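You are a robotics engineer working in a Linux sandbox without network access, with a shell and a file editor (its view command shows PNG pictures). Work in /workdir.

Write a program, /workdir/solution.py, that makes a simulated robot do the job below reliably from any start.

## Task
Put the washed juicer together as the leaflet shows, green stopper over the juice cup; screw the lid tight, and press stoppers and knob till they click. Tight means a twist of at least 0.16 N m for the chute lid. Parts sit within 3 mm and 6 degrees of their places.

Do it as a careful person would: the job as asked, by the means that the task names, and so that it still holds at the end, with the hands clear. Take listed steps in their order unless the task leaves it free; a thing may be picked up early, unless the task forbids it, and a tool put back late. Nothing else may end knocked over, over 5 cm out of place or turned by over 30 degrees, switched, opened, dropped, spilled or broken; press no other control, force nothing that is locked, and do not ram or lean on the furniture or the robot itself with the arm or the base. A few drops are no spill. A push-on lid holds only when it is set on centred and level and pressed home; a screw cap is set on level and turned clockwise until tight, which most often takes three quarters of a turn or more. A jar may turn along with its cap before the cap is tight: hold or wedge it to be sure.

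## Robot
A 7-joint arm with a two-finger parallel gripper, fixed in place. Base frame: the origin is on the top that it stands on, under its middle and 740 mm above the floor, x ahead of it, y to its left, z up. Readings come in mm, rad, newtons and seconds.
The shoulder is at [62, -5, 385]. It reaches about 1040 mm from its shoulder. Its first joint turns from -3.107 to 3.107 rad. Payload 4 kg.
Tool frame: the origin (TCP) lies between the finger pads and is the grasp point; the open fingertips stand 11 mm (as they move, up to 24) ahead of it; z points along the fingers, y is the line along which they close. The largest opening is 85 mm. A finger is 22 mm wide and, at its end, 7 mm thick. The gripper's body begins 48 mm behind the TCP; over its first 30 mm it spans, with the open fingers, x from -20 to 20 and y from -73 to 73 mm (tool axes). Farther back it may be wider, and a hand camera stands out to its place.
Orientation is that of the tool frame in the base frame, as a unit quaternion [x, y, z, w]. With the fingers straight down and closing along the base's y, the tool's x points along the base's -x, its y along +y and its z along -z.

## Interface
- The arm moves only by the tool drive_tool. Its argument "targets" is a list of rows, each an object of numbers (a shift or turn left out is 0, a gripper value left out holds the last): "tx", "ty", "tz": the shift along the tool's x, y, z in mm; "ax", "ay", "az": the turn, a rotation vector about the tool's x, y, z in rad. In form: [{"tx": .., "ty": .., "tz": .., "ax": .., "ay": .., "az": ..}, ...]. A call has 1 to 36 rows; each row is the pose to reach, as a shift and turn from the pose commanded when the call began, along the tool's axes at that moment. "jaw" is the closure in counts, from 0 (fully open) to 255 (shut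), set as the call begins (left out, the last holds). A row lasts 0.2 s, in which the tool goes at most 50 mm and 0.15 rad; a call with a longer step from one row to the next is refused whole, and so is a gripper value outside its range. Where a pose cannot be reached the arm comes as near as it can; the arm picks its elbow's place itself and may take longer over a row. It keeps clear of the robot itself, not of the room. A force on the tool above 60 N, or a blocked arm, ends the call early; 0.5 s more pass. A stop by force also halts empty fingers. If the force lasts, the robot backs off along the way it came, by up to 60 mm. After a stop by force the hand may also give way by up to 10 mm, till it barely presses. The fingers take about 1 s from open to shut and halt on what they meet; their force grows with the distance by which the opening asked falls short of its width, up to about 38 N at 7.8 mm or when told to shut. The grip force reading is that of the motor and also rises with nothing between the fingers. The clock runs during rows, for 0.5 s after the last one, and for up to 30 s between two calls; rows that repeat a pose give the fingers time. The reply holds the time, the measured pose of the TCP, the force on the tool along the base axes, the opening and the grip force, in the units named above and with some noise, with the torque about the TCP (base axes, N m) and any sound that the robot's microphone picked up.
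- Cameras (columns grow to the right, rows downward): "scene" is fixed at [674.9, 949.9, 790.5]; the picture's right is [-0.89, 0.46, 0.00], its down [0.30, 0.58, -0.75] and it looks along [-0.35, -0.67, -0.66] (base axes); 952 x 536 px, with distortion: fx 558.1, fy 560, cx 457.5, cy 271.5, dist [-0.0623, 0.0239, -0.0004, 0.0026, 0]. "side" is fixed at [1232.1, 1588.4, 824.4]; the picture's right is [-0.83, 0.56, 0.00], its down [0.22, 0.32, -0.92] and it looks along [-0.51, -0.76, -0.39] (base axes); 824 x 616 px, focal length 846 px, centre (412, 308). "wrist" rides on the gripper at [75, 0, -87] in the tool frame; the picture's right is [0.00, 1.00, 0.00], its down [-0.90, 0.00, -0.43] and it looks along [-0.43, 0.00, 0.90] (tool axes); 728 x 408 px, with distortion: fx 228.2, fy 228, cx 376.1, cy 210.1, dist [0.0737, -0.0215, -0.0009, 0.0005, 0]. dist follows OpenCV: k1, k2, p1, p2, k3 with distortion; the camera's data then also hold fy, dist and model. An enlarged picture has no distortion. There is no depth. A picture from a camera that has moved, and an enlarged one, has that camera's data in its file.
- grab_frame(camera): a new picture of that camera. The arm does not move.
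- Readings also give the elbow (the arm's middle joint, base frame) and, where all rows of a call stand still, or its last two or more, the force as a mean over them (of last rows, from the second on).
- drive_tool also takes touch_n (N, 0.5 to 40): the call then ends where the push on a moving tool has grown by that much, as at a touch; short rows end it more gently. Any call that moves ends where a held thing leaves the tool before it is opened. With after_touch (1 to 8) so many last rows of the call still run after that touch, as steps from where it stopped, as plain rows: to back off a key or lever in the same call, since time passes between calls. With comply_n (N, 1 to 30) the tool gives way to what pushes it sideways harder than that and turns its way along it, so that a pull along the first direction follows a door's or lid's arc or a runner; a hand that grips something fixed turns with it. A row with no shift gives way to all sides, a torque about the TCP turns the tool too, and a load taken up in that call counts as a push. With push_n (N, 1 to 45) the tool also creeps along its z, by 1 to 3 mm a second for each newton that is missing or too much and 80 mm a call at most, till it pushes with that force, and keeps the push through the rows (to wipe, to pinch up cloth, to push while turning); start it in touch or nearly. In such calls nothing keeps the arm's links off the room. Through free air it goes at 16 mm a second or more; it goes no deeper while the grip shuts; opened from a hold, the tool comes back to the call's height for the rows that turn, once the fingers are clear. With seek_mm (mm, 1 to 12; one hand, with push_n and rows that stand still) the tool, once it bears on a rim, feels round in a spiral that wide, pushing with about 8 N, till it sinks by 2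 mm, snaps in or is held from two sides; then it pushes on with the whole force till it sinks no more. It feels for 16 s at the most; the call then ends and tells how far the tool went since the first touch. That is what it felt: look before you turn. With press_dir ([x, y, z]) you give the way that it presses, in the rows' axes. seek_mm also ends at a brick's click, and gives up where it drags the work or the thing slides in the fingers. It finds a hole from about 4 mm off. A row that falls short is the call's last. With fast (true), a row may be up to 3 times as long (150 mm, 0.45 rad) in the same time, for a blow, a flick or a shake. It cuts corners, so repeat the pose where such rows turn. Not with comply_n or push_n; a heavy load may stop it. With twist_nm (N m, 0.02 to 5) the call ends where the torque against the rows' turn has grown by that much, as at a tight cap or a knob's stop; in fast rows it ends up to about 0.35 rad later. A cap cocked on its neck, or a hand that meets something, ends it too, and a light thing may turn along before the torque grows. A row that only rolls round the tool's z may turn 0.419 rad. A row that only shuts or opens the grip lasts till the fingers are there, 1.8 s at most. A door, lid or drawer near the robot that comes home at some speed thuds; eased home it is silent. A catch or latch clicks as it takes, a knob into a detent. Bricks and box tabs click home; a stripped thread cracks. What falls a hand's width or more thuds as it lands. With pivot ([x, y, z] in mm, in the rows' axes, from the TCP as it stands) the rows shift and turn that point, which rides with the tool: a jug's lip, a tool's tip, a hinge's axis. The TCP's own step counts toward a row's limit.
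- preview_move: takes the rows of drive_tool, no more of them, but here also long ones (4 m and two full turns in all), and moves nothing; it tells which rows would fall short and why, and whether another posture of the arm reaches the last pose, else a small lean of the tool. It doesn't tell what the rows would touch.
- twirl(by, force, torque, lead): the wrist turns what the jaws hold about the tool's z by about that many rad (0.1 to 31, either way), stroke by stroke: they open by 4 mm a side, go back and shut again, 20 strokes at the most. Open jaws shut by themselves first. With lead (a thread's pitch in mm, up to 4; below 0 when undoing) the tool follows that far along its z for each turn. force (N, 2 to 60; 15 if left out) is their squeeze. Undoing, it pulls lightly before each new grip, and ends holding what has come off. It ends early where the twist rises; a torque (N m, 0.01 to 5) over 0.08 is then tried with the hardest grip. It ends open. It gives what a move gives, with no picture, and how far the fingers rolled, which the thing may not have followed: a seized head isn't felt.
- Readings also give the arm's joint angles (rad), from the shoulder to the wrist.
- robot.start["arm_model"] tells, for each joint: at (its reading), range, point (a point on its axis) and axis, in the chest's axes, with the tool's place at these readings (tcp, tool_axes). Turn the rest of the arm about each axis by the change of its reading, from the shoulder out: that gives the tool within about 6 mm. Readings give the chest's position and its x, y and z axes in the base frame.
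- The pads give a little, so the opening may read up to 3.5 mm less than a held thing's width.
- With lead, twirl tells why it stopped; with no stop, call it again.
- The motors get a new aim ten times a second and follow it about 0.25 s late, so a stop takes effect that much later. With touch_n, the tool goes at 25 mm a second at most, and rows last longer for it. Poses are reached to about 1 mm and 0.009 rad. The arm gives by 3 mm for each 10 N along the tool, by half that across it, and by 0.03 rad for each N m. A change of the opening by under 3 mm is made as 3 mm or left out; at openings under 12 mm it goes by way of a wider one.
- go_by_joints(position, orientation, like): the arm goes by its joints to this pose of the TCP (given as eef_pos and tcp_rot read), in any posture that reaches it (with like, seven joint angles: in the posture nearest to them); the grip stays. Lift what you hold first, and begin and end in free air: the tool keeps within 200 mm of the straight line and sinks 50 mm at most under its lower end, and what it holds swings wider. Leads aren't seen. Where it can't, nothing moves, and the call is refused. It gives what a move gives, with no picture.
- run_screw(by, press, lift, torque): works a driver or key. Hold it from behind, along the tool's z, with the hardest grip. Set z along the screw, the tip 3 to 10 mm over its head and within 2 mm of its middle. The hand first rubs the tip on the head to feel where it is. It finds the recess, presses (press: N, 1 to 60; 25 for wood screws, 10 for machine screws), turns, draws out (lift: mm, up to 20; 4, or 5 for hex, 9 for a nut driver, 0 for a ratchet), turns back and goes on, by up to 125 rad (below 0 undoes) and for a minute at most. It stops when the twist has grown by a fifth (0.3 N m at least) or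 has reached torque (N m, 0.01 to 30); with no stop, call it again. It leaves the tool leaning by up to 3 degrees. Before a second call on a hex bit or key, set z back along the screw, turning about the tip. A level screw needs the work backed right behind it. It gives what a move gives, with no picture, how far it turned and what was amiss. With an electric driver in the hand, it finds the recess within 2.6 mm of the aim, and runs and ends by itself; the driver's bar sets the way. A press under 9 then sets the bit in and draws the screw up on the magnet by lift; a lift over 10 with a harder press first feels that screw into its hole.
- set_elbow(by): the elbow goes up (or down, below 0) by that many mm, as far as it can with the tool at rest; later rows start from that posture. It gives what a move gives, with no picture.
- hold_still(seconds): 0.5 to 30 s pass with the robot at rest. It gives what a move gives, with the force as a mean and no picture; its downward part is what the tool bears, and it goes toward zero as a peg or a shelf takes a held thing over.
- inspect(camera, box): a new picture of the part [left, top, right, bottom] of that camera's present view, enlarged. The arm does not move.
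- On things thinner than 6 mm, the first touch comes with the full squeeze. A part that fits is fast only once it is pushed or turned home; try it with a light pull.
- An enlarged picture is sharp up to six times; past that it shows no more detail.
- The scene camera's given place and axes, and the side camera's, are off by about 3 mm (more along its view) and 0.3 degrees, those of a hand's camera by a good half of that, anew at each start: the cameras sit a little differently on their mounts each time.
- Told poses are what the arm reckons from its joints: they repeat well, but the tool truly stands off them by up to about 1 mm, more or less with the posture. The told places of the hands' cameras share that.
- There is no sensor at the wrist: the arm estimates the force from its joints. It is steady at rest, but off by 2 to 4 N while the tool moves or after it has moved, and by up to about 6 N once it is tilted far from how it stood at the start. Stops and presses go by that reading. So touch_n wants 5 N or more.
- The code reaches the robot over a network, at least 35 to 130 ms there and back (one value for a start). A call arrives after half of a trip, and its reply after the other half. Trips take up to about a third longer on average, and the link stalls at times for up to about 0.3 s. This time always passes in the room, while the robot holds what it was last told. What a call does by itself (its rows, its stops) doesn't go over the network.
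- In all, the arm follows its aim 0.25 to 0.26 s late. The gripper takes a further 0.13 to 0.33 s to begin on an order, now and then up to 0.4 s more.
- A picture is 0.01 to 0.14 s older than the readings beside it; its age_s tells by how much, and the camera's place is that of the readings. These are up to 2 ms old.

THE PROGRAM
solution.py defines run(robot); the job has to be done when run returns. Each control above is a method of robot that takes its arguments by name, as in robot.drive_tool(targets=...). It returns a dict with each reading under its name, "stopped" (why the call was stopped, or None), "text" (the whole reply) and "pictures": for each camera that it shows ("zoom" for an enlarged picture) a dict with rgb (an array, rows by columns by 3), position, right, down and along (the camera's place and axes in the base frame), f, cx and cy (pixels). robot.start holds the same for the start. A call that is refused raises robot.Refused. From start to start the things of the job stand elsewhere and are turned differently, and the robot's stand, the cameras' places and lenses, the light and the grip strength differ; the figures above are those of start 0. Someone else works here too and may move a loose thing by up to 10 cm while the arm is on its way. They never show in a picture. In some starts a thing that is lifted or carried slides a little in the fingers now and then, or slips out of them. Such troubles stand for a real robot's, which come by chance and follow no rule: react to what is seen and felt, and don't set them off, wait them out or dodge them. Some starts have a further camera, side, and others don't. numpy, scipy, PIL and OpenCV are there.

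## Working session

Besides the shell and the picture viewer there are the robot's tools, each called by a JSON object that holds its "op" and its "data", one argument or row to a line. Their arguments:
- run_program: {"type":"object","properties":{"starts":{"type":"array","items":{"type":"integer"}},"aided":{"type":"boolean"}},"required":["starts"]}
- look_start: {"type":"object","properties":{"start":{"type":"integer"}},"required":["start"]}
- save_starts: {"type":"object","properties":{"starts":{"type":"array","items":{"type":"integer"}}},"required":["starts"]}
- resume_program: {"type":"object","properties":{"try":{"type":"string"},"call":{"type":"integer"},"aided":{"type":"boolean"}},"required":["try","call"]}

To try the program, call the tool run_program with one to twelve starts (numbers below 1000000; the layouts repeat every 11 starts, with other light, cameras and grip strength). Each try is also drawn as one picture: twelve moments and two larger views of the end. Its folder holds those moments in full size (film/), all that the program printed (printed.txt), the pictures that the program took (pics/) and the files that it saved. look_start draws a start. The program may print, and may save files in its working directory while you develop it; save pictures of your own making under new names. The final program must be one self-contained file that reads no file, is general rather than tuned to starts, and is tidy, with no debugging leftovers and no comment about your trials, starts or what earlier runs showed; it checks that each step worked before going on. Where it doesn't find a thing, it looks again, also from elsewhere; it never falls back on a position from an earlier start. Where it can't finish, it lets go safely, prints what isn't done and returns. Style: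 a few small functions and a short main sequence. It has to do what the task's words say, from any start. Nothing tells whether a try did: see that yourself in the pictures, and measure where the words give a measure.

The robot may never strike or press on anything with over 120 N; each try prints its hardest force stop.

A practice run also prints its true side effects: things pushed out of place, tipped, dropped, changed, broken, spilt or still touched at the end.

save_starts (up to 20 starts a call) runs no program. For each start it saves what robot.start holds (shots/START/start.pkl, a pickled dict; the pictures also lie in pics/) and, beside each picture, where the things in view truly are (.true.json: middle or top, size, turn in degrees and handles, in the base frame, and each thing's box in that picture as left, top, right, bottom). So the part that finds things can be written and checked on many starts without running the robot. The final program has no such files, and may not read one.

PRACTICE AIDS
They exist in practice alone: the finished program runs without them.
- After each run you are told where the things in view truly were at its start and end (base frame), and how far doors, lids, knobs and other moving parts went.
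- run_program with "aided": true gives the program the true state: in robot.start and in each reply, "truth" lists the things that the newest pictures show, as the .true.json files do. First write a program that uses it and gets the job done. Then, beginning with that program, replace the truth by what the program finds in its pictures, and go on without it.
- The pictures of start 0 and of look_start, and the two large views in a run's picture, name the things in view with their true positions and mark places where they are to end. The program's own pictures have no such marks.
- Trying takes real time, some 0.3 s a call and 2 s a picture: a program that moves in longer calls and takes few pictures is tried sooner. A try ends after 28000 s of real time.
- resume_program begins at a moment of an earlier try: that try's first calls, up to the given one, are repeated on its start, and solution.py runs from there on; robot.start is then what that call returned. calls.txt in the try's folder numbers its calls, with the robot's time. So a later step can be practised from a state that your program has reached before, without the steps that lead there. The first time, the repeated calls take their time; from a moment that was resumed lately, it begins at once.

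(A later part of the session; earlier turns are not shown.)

```bash
cd /workdir; cat src/30_vision.py src/40_arm.py
```

```text
# ---------------------------------------------------------------- pictures

MAT_COLOUR = np.array([135, 153, 165])
COLOURS = {  # the usual log(red / green), log(blue / green) and log(brightness / the mat's), and how much they vary
    "black": ((-0.03, 0.03, -1.2), (0.15, 0.15, 0.45)), "smoke": ((0, -0.03, -0.62), (0.08, 0.08, 0.25)),
    "grey": ((-0.01, 0, -0.2), (0.06, 0.06, 0.5)), "white": ((-0.02, -0.01, 0), (0.06, 0.06, 0.45)),
    "metal": ((-0.04, 0.01, -0.1), (0.09, 0.09, 0.6)), "clear": ((-0.07, 0.03, -0.1), (0.12, 0.12, 0.35)),
    "green": ((-0.4, -0.65, -0.3), (0.2, 0.33, 0.7)), "yellow": ((0.18, -0.9, -0.1), (0.14, 0.35, 0.6)),
    "orange": ((0.52, -0.5, -0.1), (0.18, 0.24, 0.6)), "red": ((1.1, -0.08, -0.4), (0.38, 0.2, 0.6)),
    "brown": ((0.28, -0.25, -0.8), (0.14, 0.17, 0.45))}


def likeness(tones, colours):
    """How much each tone looks like the colour named, from 0 to 1."""
    usual, spread = np.moveaxis(np.array([COLOURS[colour] for colour in colours], np.float32).reshape(-1, 2, 3), 1, 0)
    return np.exp(-0.5 * np.sum(((tones - usual) / spread) ** 2, -1))


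class View:
    """A picture without distortion and the pose of its camera. One from the hand's camera also knows the arm."""

    def __init__(self, picture, arm=None):
        self.rgb, self.f, self.centre = picture["rgb"], picture["f"], np.array([picture["cx"], picture["cy"]]) - 0.5
        if picture.get("dist") is not None:
            lens = np.array([[self.f, 0, picture["cx"]], [0, picture["fy"], picture["cy"]], [0, 0, 1]])
            self.rgb = cv2.undistort(self.rgb, lens, np.asarray(picture["dist"], float))
        axes = np.c_[picture["right"], picture["down"], picture["along"]]
        self.told = pose(Rotation.from_matrix(axes).as_rotvec(), picture["position"])
        self.arm, self.opening = arm, arm and arm.opening
        self.size = np.array(self.rgb.shape[1::-1])

    @property
    def camera(self):
        return self.told @ self.arm.camera_error if self.arm else self.told

    def project(self, points):
        camera = self.camera
        seen = (points - place_of(camera)) @ camera[:3, :3]
        return self.centre + self.f * seen[..., :2] / np.maximum(seen[..., 2:], 1)

    def project_shifted(self, points, offsets, free):
        """The columns and rows of the points for each offset, and whether they lie in the free part of the picture."""
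        camera = self.camera
        seen, moves = np.float32((points - place_of(camera)) @ camera[:3, :3]), np.float32(offsets @ camera[:3, :3])
        x, y, z = (moves[:, None, axis] + seen[:, axis] for axis in range(3))
        zoom = np.float32(self.f) / np.maximum(z, 1)
        x, y = x * zoom + np.float32(self.centre[0]), y * zoom + np.float32(self.centre[1])
        return x, y, lookup(self.unexplained(()) if free is None else free, x, y) > 0.5

    def unexplained(self, things):
        """The picture as ones, with zeros at its border and over these things."""
        free = np.zeros(self.rgb.shape[:2], np.float32)
        free[3:-3, 3:-3] = 1
        for thing in things:
            for solid in thing.shape.solids:
                outline = cv2.convexHull(self.project(carry(thing.frame, solid.corners)).round().astype(np.int32))
                cv2.polylines(cv2.fillConvexPoly(free, outline, 0), [outline], True, 0, 5)
        return free

    def holds(self, pixels, margin=3):
        x, y = np.moveaxis(pixels, -1, 0)
        return (x > margin) & (y > margin) & (x < self.size[0] - 1 - margin) & (y < self.size[1] - 1 - margin)

    def scale(self, point):
        """Pixels per millimetre at a point."""
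        return self.f / max((point - place_of(self.camera)) @ axis_of(self.camera), 30)

    def shows(self, points, others):
        """Which points neither the fingers nor the other things hide."""
        eye = place_of(self.camera)
        centres, radii = finger_spheres(self.opening)
        centres, rays = carry(self.told @ inverse(CAMERA), centres) - eye, unit(points - eye)
        along = rays @ centres.T
        hidden = np.any((np.sum(centres ** 2, 1) - along ** 2 < (radii + 1.5) ** 2) & (along < length(points - eye)[:, None] + 4), 1)
        for thing in others:
            near = length(np.cross(rays, thing.middle - eye)) < thing.shape.size
            if near.any():
                own = inverse(thing.frame)
                hidden[near] |= thing.shape.hides(carry(own, points[near]), carry(own, eye))
        return ~hidden

    def outline(self, thing, others):
        """The thing's visible edge points in its own frame, the edges' normals in the picture, and weights."""
        points, tangents, weights = thing.shape.edges(carry(inverse(thing.frame), place_of(self.camera)))
        placed = carry(thing.frame, points)
        run = self.project(carry(thing.frame, points + tangents)) - self.project(placed)
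        weights = weights * np.minimum(length(run) / self.scale(thing.middle), 1)
        seen = self.shows(placed, others)
        return points[seen], (unit(run)[:, ::-1] * [1, -1])[seen], weights[seen]

    @cached_property
    def smooth(self):
        """The picture with less grain, and with the colour cast taken out."""
        return cv2.GaussianBlur((self.rgb * self.arm.gains).astype(np.float32), (0, 0), 1.2)

    @cached_property
    def tones(self):
        red, green, blue = np.moveaxis(np.log(self.smooth + 8), -1, 0)
        return np.dstack([red - green, blue - green, np.maximum(np.max([red, green, blue], 0) - np.log(np.float32(MAT_COLOUR[2])), -1.4)])

    @cached_property
    def edge_distances(self):
        """The distance to the nearest edge, for eight directions of its normal, one picture below the other."""
        dx, dy = (cv2.Sobel(self.smooth, cv2.CV_32F, *order, scale=8) for order in ((1, 0), (0, 1)))
        edges = cv2.Canny(dx.astype(np.int16), dy.astype(np.int16), 64, 128, L2gradient=True) > 0
        angles = np.arctan2(2 * np.sum(dx * dy, 2), np.sum(dx ** 2 - dy ** 2, 2)) / 2
        return np.vstack([cv2.distanceTransform(np.uint8(~edges | (abs(np.sin(angles - angle)) > 0.4)), cv2.DIST_L2, 3)
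                          for angle in full_turn(8) / 2])


def lookup(image, x, y):
    """The image's values at these columns and rows."""
    x_rows, y_rows = (np.resize(np.float32(values), (x.size // 1024 + 1, 1024)) for values in (x, y))
    values = cv2.remap(image, x_rows, y_rows, cv2.INTER_LINEAR)
    return values.reshape(-1, *image.shape[2:])[:x.size].reshape(x.shape + image.shape[2:])


def sample(image, pixels):
    return lookup(image, pixels[..., 0], pixels[..., 1])


def find_mat(view):
    """The pose and the half sides of the blue mat in a picture of the whole table, or None."""
    red, _, blue = np.moveaxis(cv2.blur(view.rgb, (3, 3)) + 5.0, -1, 0)
    blueness = np.log(blue / red)
    mask = (blueness > np.median(blueness) + 0.2) & (blue > 0.5 * np.median(view.rgb))
    x, y = np.meshgrid(np.arange(-400, 1200, 4.0), np.arange(-1000, 1000, 4.0))
    seen = sample(mask.astype(np.float32), view.project(np.stack([x, y, np.full_like(x, MAT_TOP)], -1))) > 0.5
    seen = ndimage.binary_opening(seen, np.ones((5, 5)))
    labels, count = ndimage.label(ndimage.binary_dilation(seen, iterations=10))
    if not count:
        return None
    inside = seen & (labels == 1 + np.argmax(np.bincount(labels[seen])[1:]))
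    middle, sides, angle = cv2.minAreaRect(np.c_[x[inside], y[inside]].astype(np.float32))
    mat = pose(Z * np.radians(angle + (90 if sides[1] > sides[0] else 0)), (*middle, 0))
    if carry(inverse(mat), SHOULDER)[1] < 0:
        mat = mat @ about(Z, np.pi)
    return mat, np.sort(sides)[::-1] / 2


# ---------------------------------------------------------------- the arm and the hand

SHOULDER, UPPER_ARM, FOREARM, HAND = np.array([60.0, 0.0, 385.0]), 420.9, 314.5, 309.6
JOINT_LOW, JOINT_HIGH = np.array([[-3.0, -0.5, -3.0, 0.3, -3.0, -2.0, -3.0], [3.0, 2.1, 3.0, 2.5, 3.0, 2.0, 3.0]])
POINTING_DOWN = about(Y, np.pi)
CAMERA = pose(at=(75, 0, -87.4)) @ about(Y, -0.445) @ about(Z, np.pi / 2)
FULLY_OPEN = 85.0
POLE = np.array([-15.0, 155.0])


def tip_reach(opening):
    """How far the fingertips stand ahead of the TCP: they swing forward as they close."""
    return 57.15 * np.sqrt(1 - (opening / 114.3 - 0.103) ** 2) - 32.8


def mirrored(spheres):
    spheres = np.vstack([spheres, np.array(spheres) * [1, -1, 1, 1]])
    return spheres[:, :3], spheres[:, 3]


def joined(*spheres):
    return [np.concatenate(column) for column in zip(*spheres)]


def finger_spheres(opening):
    """Centres and radii of spheres that fill the fingers and their links."""
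    side, tip = opening / 2, tip_reach(opening)
    finger = [(x, side + 3.5, tip - back, 3.5) for x in (-7.5, 0, 7.5) for back in (3.5, 10, 17, 25, 34)]
    finger += [(x, side + out, tip - 1, 1) for x in (-10, 0, 10) for out in (1, 6)]
    finger += [(x, side + 9, tip - back, 4.5) for x in (-3.5, 3.5) for back in (10.5, 20, 31)]
    finger += [(x, side + out, tip - back, 10) for x in (-6, 6) for out, back in ((10, 46), (21, 51))]
    finger += [(0, side * share + out, (tip - 51) * share - back, 17) for share, out, back in ((0.6, 35, 36), (0.2, 48, 70))]
    return mirrored(finger)


def hand_spheres(opening):
    """Spheres that fill the whole hand. Those behind the fingers include room to spare."""
    body = [(0, 0, -67, 20), (-42, 0, -100, 27), (55, 0, -115, 18), (0, 0, -275, 58), (0, 0, -HAND, 62)]
    body = np.array(body + [(0, 0, -back, 46) for back in (120, 155, 195, 235)])
    return joined(finger_spheres(opening), mirrored([(0, 18, -80, 23), (85, 8, -100, 26), (58, 22, -152, 30)]), (body[:, :3], body[:, 3]))


def tool_pose(joints):
    q = np.moveaxis(joints, -1, 0)
    return (shift(SHOULDER) @ about(Z, q[0]) @ about(Y, q[1]) @ about(Z, -q[2]) @ shift(Z * UPPER_ARM) @ about(Y, q[3]) @ shift(Z * FOREARM)
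            @ about(Z, -q[4]) @ about(Y, q[5]) @ about(Z, np.pi - q[6]) @ shift(Z * HAND))


def wrist_of(tools):
    """Where the wrist is, seen from the shoulder."""
    return place_of(tools) - axis_of(tools) * HAND - SHOULDER


def ball_joint(turn, sign):
    """The angles about z, y and z that make up a turn; the middle one has the given sign."""
    return (np.arctan2(sign * turn[..., 1, 2], sign * turn[..., 0, 2]), sign * np.arccos(np.clip(turn[..., 2, 2], -1, 1)),
            np.arctan2(sign * turn[..., 2, 1], -sign * turn[..., 2, 0]))


def postures(tools, near=None):
    """For each tool pose the easiest joint angles, and how awkward they are (infinite where it is out of reach)."""
    wrist = wrist_of(tools)
    span = length(wrist)
    elbow = np.arccos(np.clip((span ** 2 - UPPER_ARM ** 2 - FOREARM ** 2) / (2 * UPPER_ARM * FOREARM), -1, 1))
    lean = np.arccos(wrist[:, 2] / span) - np.arctan2(FOREARM * np.sin(elbow), UPPER_ARM + FOREARM * np.cos(elbow))
    elbow_up, bend = about(Z, np.arctan2(wrist[:, 1], wrist[:, 0])) @ about(Y, lean), about(Y, elbow)
    options, costs = [], []
    for swivel in (0, 0.4, -0.4):
        upper = pose(unit(wrist) * swivel) @ elbow_up
        first, second, third = ball_joint(upper, np.where(upper[:, 2, 0] > 0, -1, 1))
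        rest = np.swapaxes(upper @ bend, 1, 2) @ tools @ about(Z, np.pi)
        clear_of_pole = length(SHOULDER[:2] + axis_of(upper)[:, :2] * UPPER_ARM - POLE) > 105
        for sign in (1, -1):
            fifth, sixth, seventh = ball_joint(rest, sign)
            joints = np.c_[first, second, -third, elbow, -fifth, sixth, -seventh]
            room = np.minimum(joints - JOINT_LOW, JOINT_HIGH - joints)
            cramped = np.sum(np.maximum(0, 1 - room / [0.4, 0.3, 0.4, 0.2, 0.4, 0.3, 0.6]) ** 2, 1)
            cost = 1.5 * abs(swivel) + 0.2 * abs(fifth) + 0.8 * (sign < 0) + 2 * cramped
            options.append(joints)
            costs.append(np.where((room.min(1) > 0) & clear_of_pole, cost + (0 if near is None else 0.25 * length(joints - near)), np.inf))
    best, index = np.argmin(costs, 0), np.arange(len(tools))
    return np.array(options)[best, index], np.array(costs)[best, index]


def straight(start, end, steps):
    """Poses along the straight way from one pose to another, the last one included."""
    shares = np.arange(1, steps + 1)[:, None] / steps
    return shift(shares * (place_of(end) - place_of(start))) @ start @ pose(shares * turn_of(inverse(start) @ end))


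def paced(path, step, turn):
    """A path cut into rows of at most this length and turn, which start and end gently."""
    efforts = np.maximum(length(np.diff(place_of(path), axis=0)) / step, length(turn_of(inverse(path[:-1]) @ path[1:])) / turn)
    marks = np.r_[0, np.cumsum(efforts + 1e-9)]
    strides = np.ones(int(np.ceil(marks[-1] + (1.0 if marks[-1] > 2 else 0))))
    strides[[0, -1]] = 0.5
    positions = np.interp(np.cumsum(strides) / strides.sum() * marks[-1], marks, np.arange(len(path)))
    index = np.minimum(positions.astype(int), len(path) - 2)
    shares = (positions - index)[:, None]
    return (shift(shares * (place_of(path[index + 1]) - place_of(path[index]))) @ path[index]
            @ pose(shares * turn_of(inverse(path[index]) @ path[index + 1])))


class Arm:
    """The robot's calls in terms of poses in the base frame, with the latest readings."""

    def __init__(self, robot):
        self.robot = robot
        self.camera_error, self.gains = np.eye(4), np.ones(3)
        self.load = None  # the thing in the fingers, in the tool's frame
        self.read(robot.start)

    def read(self, reply):
        self.tool = pose(Rotation.from_quat(reply["tcp_rot"]).as_rotvec(), reply["eef_pos"])
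        self.joints, self.elbow, self.opening = np.array(reply["joint angles"]), np.array(reply["elbow"]), reply["grip_width"]
        self.force, self.torque = np.array(reply["force"]), np.array(reply["torque"])
        self.text, self.stopped = reply["text"], reply["stopped"]

    def call(self, control, **arguments):
        try:
            self.read(getattr(self.robot, control)(**arguments))
        except self.robot.Refused as refusal:
            raise Trouble(f"{control} was refused: {refusal}") from None
        if self.load and "left the tool" in (self.stopped or ""):
            self.load = None
            raise Trouble("it slipped out of the fingers")

    def load_spheres(self):
        points = self.load.corners[::2] if self.load else np.zeros((0, 3))
        return points, np.full(len(points), 2.0)

    def rows(self, poses):
        steps = inverse(self.tool) @ poses
        return [dict(zip(("tx", "ty", "tz", "ax", "ay", "az"), row.tolist())) for row in np.c_[place_of(steps), turn_of(steps)]]

    def reaches(self, path):
        try:
            return "fall short" not in self.robot.preview_move(targets=self.rows(path))["text"]
        except self.robot.Refused:
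            return False

    def drive(self, poses, **options):
        """Sends the poses as rows, until they end or a call is stopped."""
        for first in range(0, len(poses), 36):
            self.call("drive_tool", targets=self.rows(poses[first:first + 36]), **options)
            if self.stopped:
                break

    def follow(self, path, **options):
        """Goes along a path through free air, briskly if the hand is empty, and comes to rest."""
        poses = paced(path, *((38, 0.12) if self.load else (70, 0.24)))
        self.drive(np.concatenate([poses, poses[-1:]]), fast=not self.load, **options)
        if self.stopped:
            raise Trouble(self.stopped)

    def glide(self, goal, step=25, **options):
        self.drive(paced(np.array([self.tool, goal]), step, 0.1), **options)

    def home_in(self, goal):
        """Goes to a pose nearby as exactly as the arm can."""
        for allowed in (0.5, 0.8, 1.1):
            if self.miss(goal) > allowed:
                self.drive(np.concatenate([paced(np.array([self.tool, goal]), 25, 0.1), goal[None]]))

    def miss(self, goal):
        """How far the tool is from a pose, counting a turn by what it moves at 60 mm."""
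        return length(place_of(goal) - place_of(self.tool)) + 60 * length(turn_of(inverse(self.tool) @ goal))

    def set_jaw(self, opening):
        self.drive(self.tool[None], jaw=jaw_counts(opening))

    def raise_elbow(self):
        """Brings the elbow back over the line from the shoulder to the wrist if it has swung out."""
        if abs(np.cross(unit(wrist_of(self.tool) * [1, 1, 0]), self.elbow - SHOULDER)[2]) > 90:
            self.call("set_elbow", by=200)

    def unwind(self):
        """Straightens the wrist high above the table and turns its joints back to the middle of their range."""
        azimuth = np.arctan2(*wrist_of(self.tool)[1::-1])
        for wrist in (self.joints[4:] * [0.9, 0.1, 0.9], (0, 0.6, 0)):
            joints = np.r_[azimuth, 0.1, 0, 1.8, wrist]
            tool = tool_pose(joints)
            self.call("go_by_joints", position=place_of(tool).tolist(), orientation=Rotation.from_matrix(tool[:3, :3]).as_quat().tolist(),
                      like=joints.tolist())

    def picture(self, points, zoom=6):
        """An enlarged picture from the hand's camera that holds these points."""
        lens = self.robot.start["pictures"]["wrist"]
        seen = carry(inverse(self.tool @ CAMERA), points)
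        pixels = seen[:, :2] / np.maximum(seen[:, 2:], 20) * lens["f"] + [lens["cx"], lens["cy"]]
        frame = np.array(lens["rgb"].shape[1::-1])
        half = frame / 2 * np.clip(np.max(np.ptp(np.clip(pixels, 0, frame), axis=0) / frame), 1 / zoom, 0.9)
        middle = np.clip((np.clip(pixels.min(0), 0, frame) + np.clip(pixels.max(0), 0, frame)) / 2, half, frame - half)
        reply = self.robot.inspect(camera="wrist", box=np.r_[middle - half, middle + half].round().astype(int).tolist())
        return View(reply["pictures"]["zoom"], self)


def jaw_counts(opening):
    return int(np.clip(round(255 * (1 - opening / FULLY_OPEN)), 0, 255))
```

```bash
cd /workdir; cat src/50_world.py src/60_fit.py
```

```text
# ---------------------------------------------------------------- the table and free ways over it

MAT_TOP = 12.0


@dataclass(eq=False)
class Thing:
    shape: Shape
    frame: np.ndarray

    @property
    def middle(self):
        return carry(self.frame, self.shape.middle)

    @property
    def corners(self):
        return carry(self.frame, self.shape.corners)

    def distance(self, points):
        return self.shape.distance(carry(inverse(self.frame), points))


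class Table:
    """What is known of the mat and of the things on and around it. The mat's y points towards the robot."""

    def __init__(self, mat, half):
        self.mat, self.half, self.things, self.fitted = mat, half, {}, []

    def others(self, name):
        return [thing for other, thing in self.things.items() if other != name]

    def levels(self, spot, radius):
        """The heights that the ground has near a spot."""
        outside = box_distance(carry(inverse(self.mat), spot)[:2], -self.half, self.half)
        return np.array([MAT_TOP] * int(outside < radius) + [0.0] * int(outside > -radius))

    def vacant_ground(self, things):
        """A fine grid of places on and around the mat, and which of them these things leave free."""
        x, y = np.meshgrid(*(np.arange(-half - 170, half + 170, 3.0) for half in self.half))
        places = carry(self.mat, np.dstack([x, y, MAT_TOP * ((abs(x) < self.half[0]) & (abs(y) < self.half[1]))]))
        vacant = self.room_distance(places) > 0
        for thing in things:
            vacant &= length(places[..., :2] - thing.middle[:2]) > thing.shape.radius
        return places, vacant

    def ground_distance(self, points):
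        on_mat = carry(inverse(self.mat), points)
        return np.minimum(points[..., 2], box_distance(on_mat, [*-self.half, -50], [*self.half, MAT_TOP]))

    def room_distance(self, points):
        """The distance to the robot's own stand, to the wall, and to the strip behind the mat where the leaflet leans."""
        x, y, z = np.moveaxis(carry(inverse(self.mat), points), -1, 0)
        leaflet = np.maximum(np.maximum(self.half[1] + 25 + 0.35 * z - y, z - 275), 35 - x)
        column = np.maximum(length(points[..., :2] - SHOULDER[:2]) - 55, z - 440)
        pole = length(points[..., :2] - POLE) - 40
        return np.min([leaflet, column, pole, box_distance(points, (-110, -145, 0), (120, 245, 105)), x + self.half[0] + 230], 0)

    def clearance(self, frames, spheres, skip=None):
        """For each frame, how far the spheres that ride on it stay from everything but the skipped thing."""
        centres, radii = spheres
        points = carry(frames, centres)
        gaps = self.ground_distance(points) - radii
        above = gaps.min(-1) > 0
        points, left = points[above], gaps[above] + radii
        left, squares = np.minimum(left, self.room_distance(points)), length(points) ** 2
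        for thing in self.others(skip):
            near = squares - 2 * points @ thing.middle < (thing.shape.size + radii + 25) ** 2 - thing.middle @ thing.middle
            left[near] = np.minimum(left[near], thing.distance(points[near])) if near.any() else 0
        gaps[above] = left - radii
        return gaps.min(-1)


def within_reach(tools):
    """Tool poses drawn in towards the shoulder, or pushed out from it, as far as the arm's reach demands."""
    wrist = wrist_of(tools)
    level = wrist * [1, 1, 0]
    reach = np.clip(length(level), *(np.sqrt(np.maximum(span ** 2 - wrist[..., 2] ** 2, 120 ** 2)) for span in (265, 718)))
    return shift(unit(level) * reach[..., None] - level) @ tools


def raised(tool, spheres, height):
    """A tool pose lifted till its spheres are above a height."""
    return within_reach(shift(Z * max(0, height - np.min(carry(tool, spheres[0])[:, 2] - spheres[1]))) @ tool)


def polar(tool):
    """A tool pose as the wrist's azimuth and distance from the shoulder, the TCP's height, the hand's lean (two angles) and its roll."""
    wrist = wrist_of(tool)
    azimuth = np.arctan2(wrist[1], wrist[0])
    own = about(Z, -azimuth) @ tool
    lean = unit(np.cross(-Z, axis_of(own))) * angle_between(-Z, axis_of(own))
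    return np.r_[azimuth, length(wrist[:2]), tool[2, 3], lean[:2], turn_of(inverse(pose(lean) @ POINTING_DOWN) @ own)[2]]


def swing(start, end, roll):
    """The way round the shoulder from one tool pose to another, on which the hand rolls by the amount nearest to the given one."""
    first, last = polar(start), polar(end)
    last[5] += 2 * np.pi * round((first[5] + roll - last[5]) / (2 * np.pi))
    azimuth, reach, height, lean_x, lean_y, rolls = np.linspace(first, last, 17).T
    path = shift(SHOULDER) @ about(Z, azimuth) @ pose(np.c_[lean_x, lean_y, 0 * reach], np.outer(reach, X)) @ POINTING_DOWN @ about(Z, rolls)
    path = path @ shift(Z * HAND)
    path[:, 2, 3] = height
    return within_reach(path)


def route(start, goal, roll, table, spheres):
    """The lowest way to a pose that keeps well clear of everything: up and across, and then down."""
    best = -np.inf, None, None
    for height in range(140, 420, 40):
        up, over = raised(start, spheres, height), raised(goal, spheres, height)
        across, down = np.concatenate([start[None], straight(start, up, 6), swing(up, over, roll)[1:]]), straight(over, goal, 6)
        path = np.concatenate([across, down])
        gaps = table.clearance(path, spheres)
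        wanted = [min(gaps[end], 20) - 2 + 0.03 * length(place_of(path) - place_of(path[end])) ** 1.3 for end in (0, -1)]
        spare = np.min(gaps - np.minimum(np.min(wanted, 0), 20) * np.r_[np.full(7, 0.3), np.ones(16), np.full(6, 0.3)])
        best = (spare, across, down) if spare > best[0] + 1 else best
        if spare >= 0:
            break
    return best[1:]


def open_route(arm, table, goal, spheres, onward):
    """A way to a pose, and on from there, that the arm's joints allow; or None."""
    roll = np.sum(arm.joints[[4, 6]] - postures(goal[None], arm.joints)[0][0, [4, 6]])
    for roll in (roll, roll - np.copysign(2 * np.pi, roll)):
        across, down = route(arm.tool, goal, roll, table, spheres)
        if arm.reaches(np.concatenate([across[1:], down, np.reshape(onward, (-1, 4, 4))])):
            return across
    return None


def travel(arm, table, goal, opening=None, onward=()):
    """Takes the hand, with what it holds, to a pose over the things in its way. From there it can go on to the onward poses."""
    spheres = joined(hand_spheres(max(arm.opening, opening or 0)), arm.load_spheres())
    across = open_route(arm, table, goal, spheres, onward)
    if across is None:
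        arm.follow(np.array([arm.tool, raised(arm.tool, spheres, 150), raised(arm.tool, spheres, 330)]))
        arm.unwind()
        across = open_route(arm, table, goal, spheres, onward)
    if across is None:
        raise Trouble("the arm has no way there")
    arm.follow(across, **({} if opening is None else {"jaw": jaw_counts(opening)}))
    arm.raise_elbow()
    if arm.miss(goal) > 5:
        arm.follow(np.array([arm.tool, goal]))
    if arm.miss(goal) > 8:
        raise Trouble("the arm does not get there")


def viewpoint(arm, table, target, distance, side=Z, across=None):
    """A tool pose from which the camera looks at a target from about that side, with the fingers out of the way.

    The picture's long side lies along the direction named across, if there is one."""
    azimuth, tilt, roll = combinations(full_turn(12), [0, 0.2, 0.4, 0.6, 0.8], full_turn(16))
    sights = shift(target) @ about(Z, azimuth) @ about(Y, tilt) @ about(Z, roll - azimuth + np.arctan2(*table.mat[1::-1, 0]))
    tools = sights @ shift(Z * distance) @ POINTING_DOWN @ about(X, -0.21) @ inverse(CAMERA)
    cost = postures(tools, arm.joints)[1] + 3 * angle_between(axis_of(sights), unit(side))
    if across is not None:
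        cost += 8 * (1 - abs(tools[:, :3, 1] @ across))
    spheres = hand_spheres(FULLY_OPEN)
    cost += np.maximum(0, 25 - table.clearance(tools, spheres))
    cost += np.maximum(0, 130 - np.min(carry(tools, spheres[0])[..., 2] - spheres[1], 1))
    if not np.isfinite(cost.min()):
        raise Trouble("no place to look from")
    return tools[np.argmin(cost)]

# ---------------------------------------------------------------- fitting shapes to pictures

def edge_offsets(view, pixels, normals, reach):
    """How far along its normal the likeliest edge lies from each pixel, and how clear it is (0 to 1)."""
    steps = np.arange(-np.ceil(2.5 * reach) - 2, np.ceil(2.5 * reach) + 3)
    profiles = sample(view.smooth, pixels[:, None] + steps[:, None] * normals[:, None])
    slopes = length(profiles[:, 2:] - profiles[:, :-2]) / 2
    before, here, after = slopes[:, :-2], slopes[:, 1:-1], slopes[:, 2:]
    clarity = np.where((here > before) & (here >= after), here ** 2 / (here ** 2 + 12), 0)
    best = np.arange(len(pixels)), np.argmax(clarity * np.sqrt(here) * np.exp(-0.5 * (steps[2:-2] / reach) ** 2), 1)
    between = 0.5 * (before - after)[best] / np.minimum((before - 2 * here + after)[best], -1e-6)
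    return steps[2:-2][best[1]] + np.clip(between, -0.5, 0.5), clarity[best]


def edge_equations(view, thing, others, pivot, reach):
    """Weighted equations for the turn and shift of a thing about a pivot, and of the camera, that bring its edges onto the picture's."""
    points, normals, weights = view.outline(thing, others)
    points = carry(thing.frame, points)
    pixels, scale = view.project(points), view.scale(thing.middle)
    reach = max(reach * scale, 1.0)
    offsets, clarity = edge_offsets(view, pixels, normals, reach)
    weights = np.sqrt(view.holds(pixels, 2 + reach) * weights * clarity / (1 + (2 * offsets / reach) ** 2)) / (1.5 + 0.7 * scale)
    seen = carry(inverse(view.camera), points)
    pull = view.f / seen[:, 2:] * np.c_[normals, -np.sum(normals * seen[:, :2], 1) / seen[:, 2]]
    own_pull = pull @ (inverse(view.camera) @ pivot)[:3, :3]
    return np.c_[np.cross(carry(inverse(pivot), points), own_pull), own_pull, -np.cross(seen, pull), -pull, offsets] * weights[:, None]


def refine(thing, views, others, slack, pivot=None, reach=3.0, camera_slack=(0,) * 6):
    """The thing with its edges drawn onto those of the pictures.

    Slack tells how far it may turn about and shift along the pivot's axes; reach, how far off its edges may be."""
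    pivot = shift(thing.middle) if pivot is None else pivot
    slack, change, first, arm = np.r_[slack, camera_slack], np.zeros(12), inverse(pivot) @ thing.frame, views[0].arm
    error, views = arm.camera_error, showing(views, thing)
    for step in np.geomspace(reach, 0.5, 9) if views else ():
        equations = np.vstack([edge_equations(view, thing, others, pivot @ pose(change[:3], change[3:6]), step) for view in views])
        rates = equations[:, :12] * slack
        change += slack * np.linalg.solve(rates.T @ rates + np.eye(12), rates.T @ equations[:, 12] - change / (slack + 1e-12))
        thing, arm.camera_error = Thing(thing.shape, pivot @ pose(change[:3], change[3:6]) @ first), error @ pose(change[6:9], change[9:])
    return thing


def showing(views, thing):
    return [view for view in views if view.holds(view.project(thing.middle), -0.5 * thing.shape.size * view.scale(thing.middle))]


def tally(view, thing, others, tolerance, offsets, free=None):
    """For each shift of a thing: how much of its edges a picture shows, how much it could show, and the same for its colours."""
    most = 2000 if len(offsets) == 1 else 60
    points, normals, weights = view.outline(thing, others)
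    skip = len(points) // most + 1
    x, y, held = view.project_shifted(carry(thing.frame, points[::skip]), offsets, free)
    direction = np.float32(np.round(np.arctan2(normals[::skip, 1], normals[::skip, 0]) / np.pi * 8) % 8)
    misses = lookup(view.edge_distances, x, y + direction * len(view.rgb)) / np.float32(1 + tolerance * view.scale(thing.middle))
    edges = [(held * np.maximum(0, 1 - misses ** 2)) @ weights[::skip] * skip, held @ weights[::skip] * skip]
    points, colours = thing.shape.patches(carry(inverse(thing.frame), place_of(view.camera)))
    skip = 3 * len(points) // most + 1
    points, colours = carry(thing.frame, points[::skip]), colours[::skip]
    x, y, held = view.project_shifted(points, offsets, free)
    weights = skip * view.shows(points, others) * [1 + 5 * np.hypot(*COLOURS[colour][0][:2]) for colour in colours]
    return np.array(edges + [(held * likeness(lookup(view.tones, x, y), colours)) @ weights, held @ weights])


def rating(tallies):
    """A mark from 0 to 1 for the edges and colours that are borne out; little evidence counts against them."""
    return tallies[0] / (tallies[1] + 10) * np.sqrt(tallies[2] / (tallies[3] + 3))


def agreement(thing, views, others, tolerance=1.5, offsets=np.zeros((1, 3))):
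    """How well the pictures bear out a thing when it is shifted by each offset."""
    return rating(sum((tally(view, thing, others, tolerance, offsets) for view in showing(views, thing)), np.zeros((4, len(offsets)))))


def peaks(heat, places, radius, count):
    heat = (heat * (heat == ndimage.maximum_filter(heat, int(radius / 2) + 3))).ravel()
    best = np.argsort(-heat)[:count]
    return places.reshape(-1, 3)[best[heat[best] > 0.5 * heat.max()]]


def upright_spots(shape, views, others, places, vacant):
    """The places where the pictures look most like the shape standing."""
    tallies = np.zeros((4, *vacant.shape))
    for view in views:
        inside, below = vacant & view.holds(view.project(places + shape.middle), 0), np.r_[place_of(view.camera)[:2], MAT_TOP]
        tallies[:, inside] += tally(view, Thing(shape.core, shift(below)), [], 3, places[inside] - below, view.unexplained(others))
    return peaks(rating(tallies), places, shape.radius, 5)


def coloured_spots(shape, views, others, places, vacant):
    """The places where the pictures show the shape's colour, and edges that cross, which nothing else explains."""
    heat, cover = np.zeros((2, *vacant.shape))
    for view in views:
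        free, pixels = view.unexplained(others), view.project(places + Z * min(shape.height / 2, shape.radius))
        window = (int(2 * shape.size * view.f / view.camera[2, 3]) + 1,) * 2
        edges = [cv2.blur(free * (part == 0), window) for part in np.split(view.edge_distances, 8)]
        crossing = np.sqrt(np.maximum(np.max(np.minimum(edges[:4], edges[4:]), 0), 0))
        heat += view.holds(pixels) * sample(crossing * cv2.blur(free * likeness(view.tones, [shape.colour]), window), pixels)
        cover += view.holds(pixels)
    return peaks(ndimage.gaussian_filter(heat / (cover + 0.5), shape.size / 12) * vacant, places, shape.size, 4)


def turned(core, shape, views):
    """A shape on its core, turned so that the details on its sides match the pictures best."""
    details = [Shape(lathe) for lathe in shape.lathes[1:]]
    frames = core.frame @ about(Z, full_turn(90))
    return Thing(shape, max(frames, key=lambda frame: sum(agreement(Thing(detail, frame), views, [core], 4)[0] for detail in details)))


def lying(shape, views, table, spot):
    """The leaning and lying poses near a spot that match the pictures best, roughly."""
    step, levels = 2 + shape.radius / 20, table.levels(spot, shape.size + 15)
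    span = step * np.arange(-np.ceil(4 + shape.size / 12), np.ceil(4 + shape.size / 12) + 1)
    offsets = np.transpose(combinations(span, span, levels - levels[0]))
    azimuth, tilt = combinations(full_turn(24), [0.3, 0.6, 0.9, 1.2, np.pi / 2, 1.85, 2.1])
    found = []
    for turn in [*(about(Z, azimuth) @ about(Y, tilt)), about(Y, np.pi)]:
        frame = shift(np.r_[(spot - carry(turn, shape.middle))[:2], levels[0] - carry(turn, shape.corners)[:, 2].min()]) @ turn
        scores = agreement(Thing(shape, frame), views, [], step, offsets)
        found.append((scores.max(), Thing(shape, shift(offsets[np.argmax(scores)]) @ frame)))
    return [thing for _, thing in sorted(found, key=lambda entry: -entry[0])[:6]]


def settle(thing, views, others, reach=3.0):
    """A loose thing refined; one that stands stays level on its ground."""
    if axis_of(thing.frame)[2] > 0.9999:
        return refine(thing, views, others, (0, 0, 0.1, 5, 5, 0), reach=reach)
    thing = refine(thing, views, others, (0.2, 0.2, 0.2, 5, 5, 2), reach=reach)
    return Thing(thing.shape, thing.frame @ about(Z, np.arctan2(-thing.frame[2, 1], -thing.frame[2, 0]) * thing.shape.round))


def overlap(thing, other):
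    depth = -np.min(other.shape.distance(carry(inverse(other.frame) @ thing.frame, thing.shape.skin[0])))
    return depth > 2 or length(thing.middle - other.middle) < 0.8 * other.shape.radius


def best_of(guesses, views, others):
    things = [settle(thing, views, others) for thing in guesses]
    scored = [(agreement(thing, views, others)[0], thing) for thing in things if not any(overlap(thing, other) for other in others)]
    return max(scored + [(0, None)], key=lambda entry: entry[0])


def search(name, views, table):
    """How well a thing matches the pictures at best, and in which pose."""
    shape, others = SHAPES[name], table.others(name)
    ground = table.vacant_ground(others)
    best = best_of([Thing(shape.core, shift(spot)) for spot in upright_spots(shape, views, others, *ground)], views, others)
    if not shape.round:
        return best_of([turned(best[1], shape, views)] if best[1] else [], views, others)
    for spot in coloured_spots(shape, views, others, *ground) if best[0] < SURE else ():
        score, thing = best_of(lying(shape, views, table, spot), views, others)
        best = (score, thing) if score > 1.1 * best[0] else best
        if best[0] > SURE:
            break
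    return best


SURE = 0.55
```

```bash
cd /workdir; cat src/70_look.py src/75_grasp.py
```

```text
# ---------------------------------------------------------------- looking

FOUND = 0.38


def ball(thing, spare):
    """Points round a thing that a picture of it should hold."""
    return (thing.corners[::5, None] + spare * np.vstack([np.eye(3), -np.eye(3)])).reshape(-1, 3)


def survey(arm, table, stations):
    """Overlapping pictures across the mat, taken at these places along it."""
    views, (along, across, _) = [], table.mat[:3, :3].T
    stations = sorted(stations, reverse=bool(carry(inverse(table.mat), place_of(arm.tool))[0] > np.mean(stations)))
    for index, x in enumerate(stations):
        travel(arm, table, viewpoint(arm, table, carry(table.mat, np.array([x, -10, 30])), 480, Z + across * 0.2 * (-1) ** index, across))
        views.append(arm.picture(carry(table.mat, np.transpose(combinations([x], [-table.half[1] - 70, table.half[1] + 60], [0, 80])))))
    return views


def whole_length(table, count):
    return np.linspace(-1, 1, count) * (table.half[0] + 60)


def balance_colours(arm, table, views):
    x, y, z = combinations(*(np.linspace(-half, half, 40) for half in table.half), [MAT_TOP])
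    pixels = [view.project(carry(table.mat, np.c_[x, y, z])) for view in views]
    arm.gains = MAT_COLOUR / np.percentile(np.vstack([sample(view.rgb, at)[view.holds(at)] for view, at in zip(views, pixels)]), 60, 0)


def trace_mat(table, views):
    """Fits the mat's sides to where its blue ends in close pictures."""
    equations, steps = [], np.arange(-30, 30) + 0.5
    for outward in (X, -X, Y, -Y):
        reach, side = abs(outward[:2]) @ table.half, np.cross(Z, outward)
        along = np.linspace(-1, 1, 60) * (abs(side[:2]) @ table.half)
        points = carry(table.mat, Z * MAT_TOP + along[:, None, None] * side + (reach + steps[:, None]) * outward)
        for view in views:
            pixels = view.project(points)
            blue = sample(view.tones, pixels) @ [-1, 1, 0] > 0.07
            good = view.holds(pixels).all(1) & blue[:, 0] & (np.diff(blue).sum(1) == 1)
            if carry(inverse(table.mat), place_of(view.camera)) @ outward < reach:
                equations += [(*outward[:2], -at, *abs(outward[:2]), count - 30) for at, count in zip(along[good], blue[good].sum(1))]
    equations = np.vstack([equations, 0.1 * np.eye(5, 6)])
    change = least_squares(lambda change: equations[:, :5] @ change - equations[:, 5], np.zeros(5), loss="soft_l1", f_scale=0.5).x
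    table.mat, table.half = table.mat @ pose(Z * change[2], (*change[:2], 0)), table.half + change[3:]


def calibrate(arm, table, views):
    """Finds how the hand's camera sits on its mount, from views of the motor base with the hand turned several ways."""
    base = table.things["base"]
    along, across, _ = base.frame[:3, :3].T
    for side, wide in ((along / 2, across), (0, along), (-along / 2, across), (-across / 2, along)):
        travel(arm, table, viewpoint(arm, table, base.middle, 330, Z + side, wide))
        views = views + [arm.picture(base.corners)]
    table.things["base"] = refine(settle(base, views, []), views, [], (0, 0, 0.1, 5, 5, 0), camera_slack=(0.004,) * 3 + (2, 2, 3))


def locate(table, names, views):
    """Puts those of the named things on the table that the pictures show, and returns the rest."""
    for name in names:
        score, thing = search(name, views, table)
        if score > FOUND:
            table.things[name] = thing
    return [name for name in names if name not in table.things]


def look_for(arm, table, names, rounds):
    """Searches round by round of pictures until the named things are found."""
    views = []
    for stations in rounds:
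        views = views + survey(arm, table, stations) if names else views
        names = locate(table, names, views)
    if set(names) & set(PARTS):
        raise Trouble("I can't find the " + ", the ".join(names))


def look_again(arm, table, names):
    """Finds things that are not where they were, looking near their old places first."""
    old = [carry(inverse(table.mat), table.things.pop(name).middle)[0] for name in names if name in table.things]
    stations = whole_length(table, 11)
    near = np.min(abs(stations[:, None] - np.array(old + [1e9])), 1) < 210
    look_for(arm, table, [name for name in SHAPES if name in names], [each for each in (stations[near], stations[~near], whole_length(table, 8)) if len(each)])


def look_over_table(arm):
    """Finds the mat, the motor base and all the parts."""
    table = Table(*find_mat(View(arm.robot.start["pictures"]["scene"])))
    views = survey(arm, table, whole_length(table, 10))
    balance_colours(arm, table, views)
    if locate(table, ["base"], views):
        look_for(arm, table, ["base"], [whole_length(table, 13)])
    calibrate(arm, table, views)
    trace_mat(table, views)
    look_for(arm, table, locate(table, list(SHAPES)[1:], views), [whole_length(table, 13)])
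    return table


def close_views(arm, table, thing, sides):
    views = []
    for side in sides:
        travel(arm, table, viewpoint(arm, table, thing.middle, 215 + thing.shape.size, side))
        views.append(arm.picture(ball(thing, 15)))
    return views


def study(arm, table, name):
    """Measures a loose part from two sides, after finding it again if it is gone. Returns the pictures."""
    for _ in range(3):
        thing, others = table.things[name], table.others(name)
        sideways = np.cross(Z, unit((thing.middle - SHOULDER) * [1, 1, 0]))
        sideways *= np.sign(sideways @ (place_of(arm.tool) - thing.middle)) or 1
        views = close_views(arm, table, thing, [Z + 0.6 * sideways, Z - 0.6 * sideways])
        thing = polish(thing, views, table, name)
        log('study', name, agreement(thing, views, others), thing.middle, axis_of(thing.frame))  #dev
        if min(agreement(thing, [view], others)[0] for view in views) > 0.25:
            table.things[name] = thing
            return views
        look_again(arm, table, [name])
    raise Trouble("it is never where I last saw it")


def rivals(thing, table):
    """The thing and the poses that it is easily mistaken for, each with a weight for how likely it is."""
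    shape, middle, axis = thing.shape, thing.middle, axis_of(thing.frame)
    hinge = unit(np.cross(Z, axis + 1e-6 * X))
    swung = lambda angle: shift(middle) @ about(hinge, angle) @ shift(-middle) @ thing.frame
    frames = [thing.frame, swung(np.pi), *(swung(angle) for angle in ((0.02,) if axis[2] > 0.9999 else (-0.25, 0.25)))]
    frames += [shift((*middle[:2], level)) for level in table.levels(middle, 10) if shape.round and 0.8 < abs(axis[2]) < 0.9999]
    return [(1.1 if frame[2, 2] > 0.9999 else 0.9 if frame[2, 2] < -0.9 else 1.0, Thing(shape, frame)) for frame in frames]


def polish(thing, views, table, name):
    """The pose at or near a thing's own that matches close pictures best."""
    others = table.others(name)
    fits = [(weight, settle(nudged(rival, views, others), views, others, 2)) for weight, rival in rivals(thing, table)]
    return max(fits, key=lambda fit: fit[0] * agreement(fit[1], views, others)[0])[1]


def nudged(thing, views, others, axes=(X, Y), span=4.8):
    """The thing shifted along two axes to where it matches the pictures best."""
    steps = np.arange(-span, span + 0.1, 0.8 if span < 7 else 1)
    offsets = np.transpose(combinations(steps, steps)) @ axes
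    scores = agreement(thing, views, others, 1, offsets) - 0.003 * length(offsets)
    return Thing(thing.shape, shift(offsets[np.argmax(scores)]) @ thing.frame)

# ---------------------------------------------------------------- the parts, and how to hold them

@dataclass
class Part:
    """Where a part goes, on which thing, and where the fingers may close on it.

    They close to the width on a line from low to high, given as (radius, height); at radius 0 they span the part."""
    on: str
    at: tuple
    width: float
    low: tuple
    high: tuple
    lean: float = np.pi  # how far the hand may lean against that line
    squeeze: float = 7.5
    finish: str = ""
    stands: bool = True
    overshoot: float = 4  # how far past its seat it is sent when it is lowered


PARTS = {  # in the order of the leaflet
    "knob": Part("base", (122, 55, 9), 25.6, (0, 1), (0, 14), finish="press"),
    "brush": Part("base", (-122, 55, 8), 20, (0, 20), (0, 50)),
    "juice cup": Part("base", (100, 0, 8), 59, (0, 50), (0, 85), squeeze=6),
    "pulp cup": Part("base", (-100, 0, 8), 59, (0, 50), (0, 85), squeeze=6),
    "sieve": Part("juice cup", (0, 0, 64.5), 59.6, (0, 20), (0, 30)),
    "drum": Part("base", (0, 0, 115.7), 4.2, (49.7, 25), (49.7, 55), lean=0.45),
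    "yellow stopper": Part("drum", (-81, 0, 22.5), 18, (0, 14.5), (0, 25), finish="press", stands=False, overshoot=-1),
    "green stopper": Part("drum", (81, 0, 22.5), 18, (0, 14.5), (0, 25), finish="press", stands=False, overshoot=-1),
    "seal": Part("base", (0, 0, 115.7), 23.4, (0, 1.5), (0, 18.5), squeeze=5),
    "wiper": Part("drum", (0, 0, 3), 8, (42.4, 53), (42.4, 65), lean=0.45),
    "strainer": Part("drum", (0, 0, 3), 77.4, (0, 68), (0, 79)),
    "auger": Part("base", (0, 0, 136), 17.8, (0, 53), (0, 70)),
    "lid": Part("drum", (0, 0, 47), 40, (0, 87), (0, 112), lean=0, squeeze=40, finish="screw"),
    "hopper": Part("lid", (0, 0, 85), 4.3, (27, 23.3), (45, 40.3), lean=0.45),
    "pusher": Part("lid", (0, 0, 56), 40, (0, 57), (0, 91))}
GAP = 7  # between each open finger and the part
BACK_OFF = 60


def opened(part):
    return min(part.width + 2 * GAP, FULLY_OPEN)


def released(part):
    return min(part.width + 2 * GAP - 4, FULLY_OPEN)


@cache
def holds(name):
    """Tool poses in a part's frame that close on it, each spun about the part's axis in 24 steps, and what speaks against each."""
    part, shape = PARTS[name], SHAPES[name]
    (low_radius, low), (radius, high) = part.low, part.high
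    span = np.hypot(radius - low_radius, high - low)
    leans = [lean for lean in np.arange(-15, 16) * np.pi / 16 if abs(lean) <= part.lean]
    lean, down, depth, roll = combinations(leans, span * np.linspace(0.2, 1, 5), [0, 1.5, 3, 5, 8, 12, 16], [0, np.pi] if radius else [0])
    line = shift((0, radius, high)) @ about(X, -np.arctan2(radius - low_radius, high - low))
    tools = line @ shift(-np.outer(down, Z)) @ about(Y, np.pi + lean) @ about(Z, roll) @ shift(np.outer(depth - tip_reach(part.width), Z))
    touched = carry(inverse(tools) @ line, -np.outer(np.arange(0.25, span, 0.5), Z)) - Z * tip_reach(part.width)
    on_pad = (abs(touched[..., 0]) < 10.5) & (touched[..., 2] < -0.5) & (touched[..., 2] > -35)
    contact, bite = np.sum(on_pad, 1) / 2, np.max(-touched[..., 2] * on_pad, 1)
    own = [np.min(shape.distance(carry(tools @ shift(-Z * back), centres)) - radii, 1)
           for back, (centres, radii) in [(0, hand_spheres(part.width))] + [(back, hand_spheres(opened(part))) for back in (0, 10, 25, 45)]]
    good = (contact >= 6) & (bite > 2) & (own[0] > -2.5) & (np.min(own[1:], 0) > 2)
    cost = 30 / np.maximum(contact, 1) + 6 / np.maximum(bite, 1) + abs(lean) * (4 if radius else 0.8) + 0.02 * depth
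    return about(Z, full_turn(24)) @ tools[good, None], cost[good]


def slant(tools):
    """What speaks against a hand that does not point down, or has one finger above the other."""
    return np.where(tools[..., 2, 2] < -0.05, 0.8 * angle_between(axis_of(tools), -Z) ** 2 + 2 * abs(tools[..., 2, 1]), np.inf)


def awkwardness(table, tools, width, opening, skip):
    """What speaks against tool poses at which the fingers close or open: the slant, the reach, and things in the way."""
    cost, back, gaps = slant(tools), tools @ shift(-Z * BACK_OFF), np.full(tools.shape[:-2], 12.0)
    poses = [(tools, width), (tools, opening), (back, opening), (shift(Z * 60) @ back, opening), (shift(Z * 50) @ tools, width),
             (shift(Z * 20) @ tools, width), (tools @ shift(-Z * 15), opening), (tools @ shift(-Z * 35), opening)]
    for index, (each, jaw) in enumerate(poses):
        left = np.isfinite(cost) & (gaps > 0.3)
        if left.any():
            gaps[left] = np.minimum(gaps[left], table.clearance(each[left], hand_spheres(jaw), skip))
            cost[left] += postures(each[left])[1] / 2 if index in (0, 2, 4) else 0
    return np.where(gaps > 0.3, cost + 5 / (np.maximum(gaps, 0) + 0.7), np.inf)


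def plan_move(table, name, start, goal):
    """The best way to take a part from one frame to another: its cost, the tool's pose in the part's frame, and the part's final frame."""
    part, (tools, cost) = PARTS[name], holds(name)
    turning = np.zeros((24, 24)) if SHAPES[name].round else np.where(np.eye(24), 0, np.inf)
    at_least = cost + slant(start @ tools).min(1) + slant(goal @ tools).min(1) + 1
    best = np.inf, None, None
    for batch in np.array_split(np.argsort(at_least), len(cost) // 30 + 1):
        if at_least[batch[0]] >= best[0]:
            break
        picking = awkwardness(table, start @ tools[batch], part.width, opened(part), name)
        batch, picking = (each[np.isfinite(picking).any(1)] for each in (batch, picking))
        if not len(batch):
            continue
        placing = awkwardness(table, goal @ tools[batch], part.width, released(part), name)
        total = cost[batch, None, None] + picking[:, :, None] + placing[:, None, :] + turning
        hold, first, last = np.unravel_index(np.argmin(total), total.shape)
        if total.min() < best[0]:
            best = total.min(), tools[batch[hold], first], goal @ tools[batch[hold], last] @ inverse(tools[batch[hold], first])
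    return best


def resting_places(table, name):
    """Frames for a part, standing and lying, on free spots of the mat that are easy to reach."""
    shape = SHAPES[name]
    x, y, z = combinations(*(np.arange(50 - half, half - 50, 15) for half in table.half), [MAT_TOP])
    spots = carry(table.mat, np.c_[x, y, z])
    homeward = unit((SHOULDER - spots) * [1, 1, 0])
    room = np.min([thing.distance(spots + up * (Z + homeward)) for thing in table.others(name) for up in (5, 40, 80)], 0) - shape.radius
    marks = np.minimum(room, 70) - 0.2 * abs(length(spots[:, :2] - SHOULDER[:2]) - 480)
    for side in (x < 0, x >= 0):
        best = np.argmax(np.where(side, marks, -np.inf))
        if PARTS[name].stands:
            yield shift(spots[best])
        yield shift(spots[best] + Z * shape.radius) @ pose(np.cross(Z, homeward[best]) * np.pi / 2) @ shift(-shape.middle)


def plan(table, name, goal):
    """The next move of a part: straight to its goal if that goes well, else to where it can be taken anew."""
    start = table.things[name].frame
    moves = [(*plan_move(table, name, start, goal), True)]
    for rest in resting_places(table, name) if moves[0][0] > 18 else ():
        cost, hold, frame = plan_move(table, name, start, rest)
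        if cost < min(move[0] for move in moves):
            onward = plan_move(table, name, rest, goal)[0]
            moves.append((cost + min(onward, 30 + 20 * (axis_of(rest) @ axis_of(start) > 0.9) - 10 * axis_of(rest)[2]), hold, frame, False))
    log('plan', name, [(round(float(move[0]), 1), move[3]) for move in moves])  #dev
    cost, *move = min(moves, key=lambda move: move[0])
    if not np.isfinite(cost):
        raise Trouble("I can't get the fingers round it")
    return move
```

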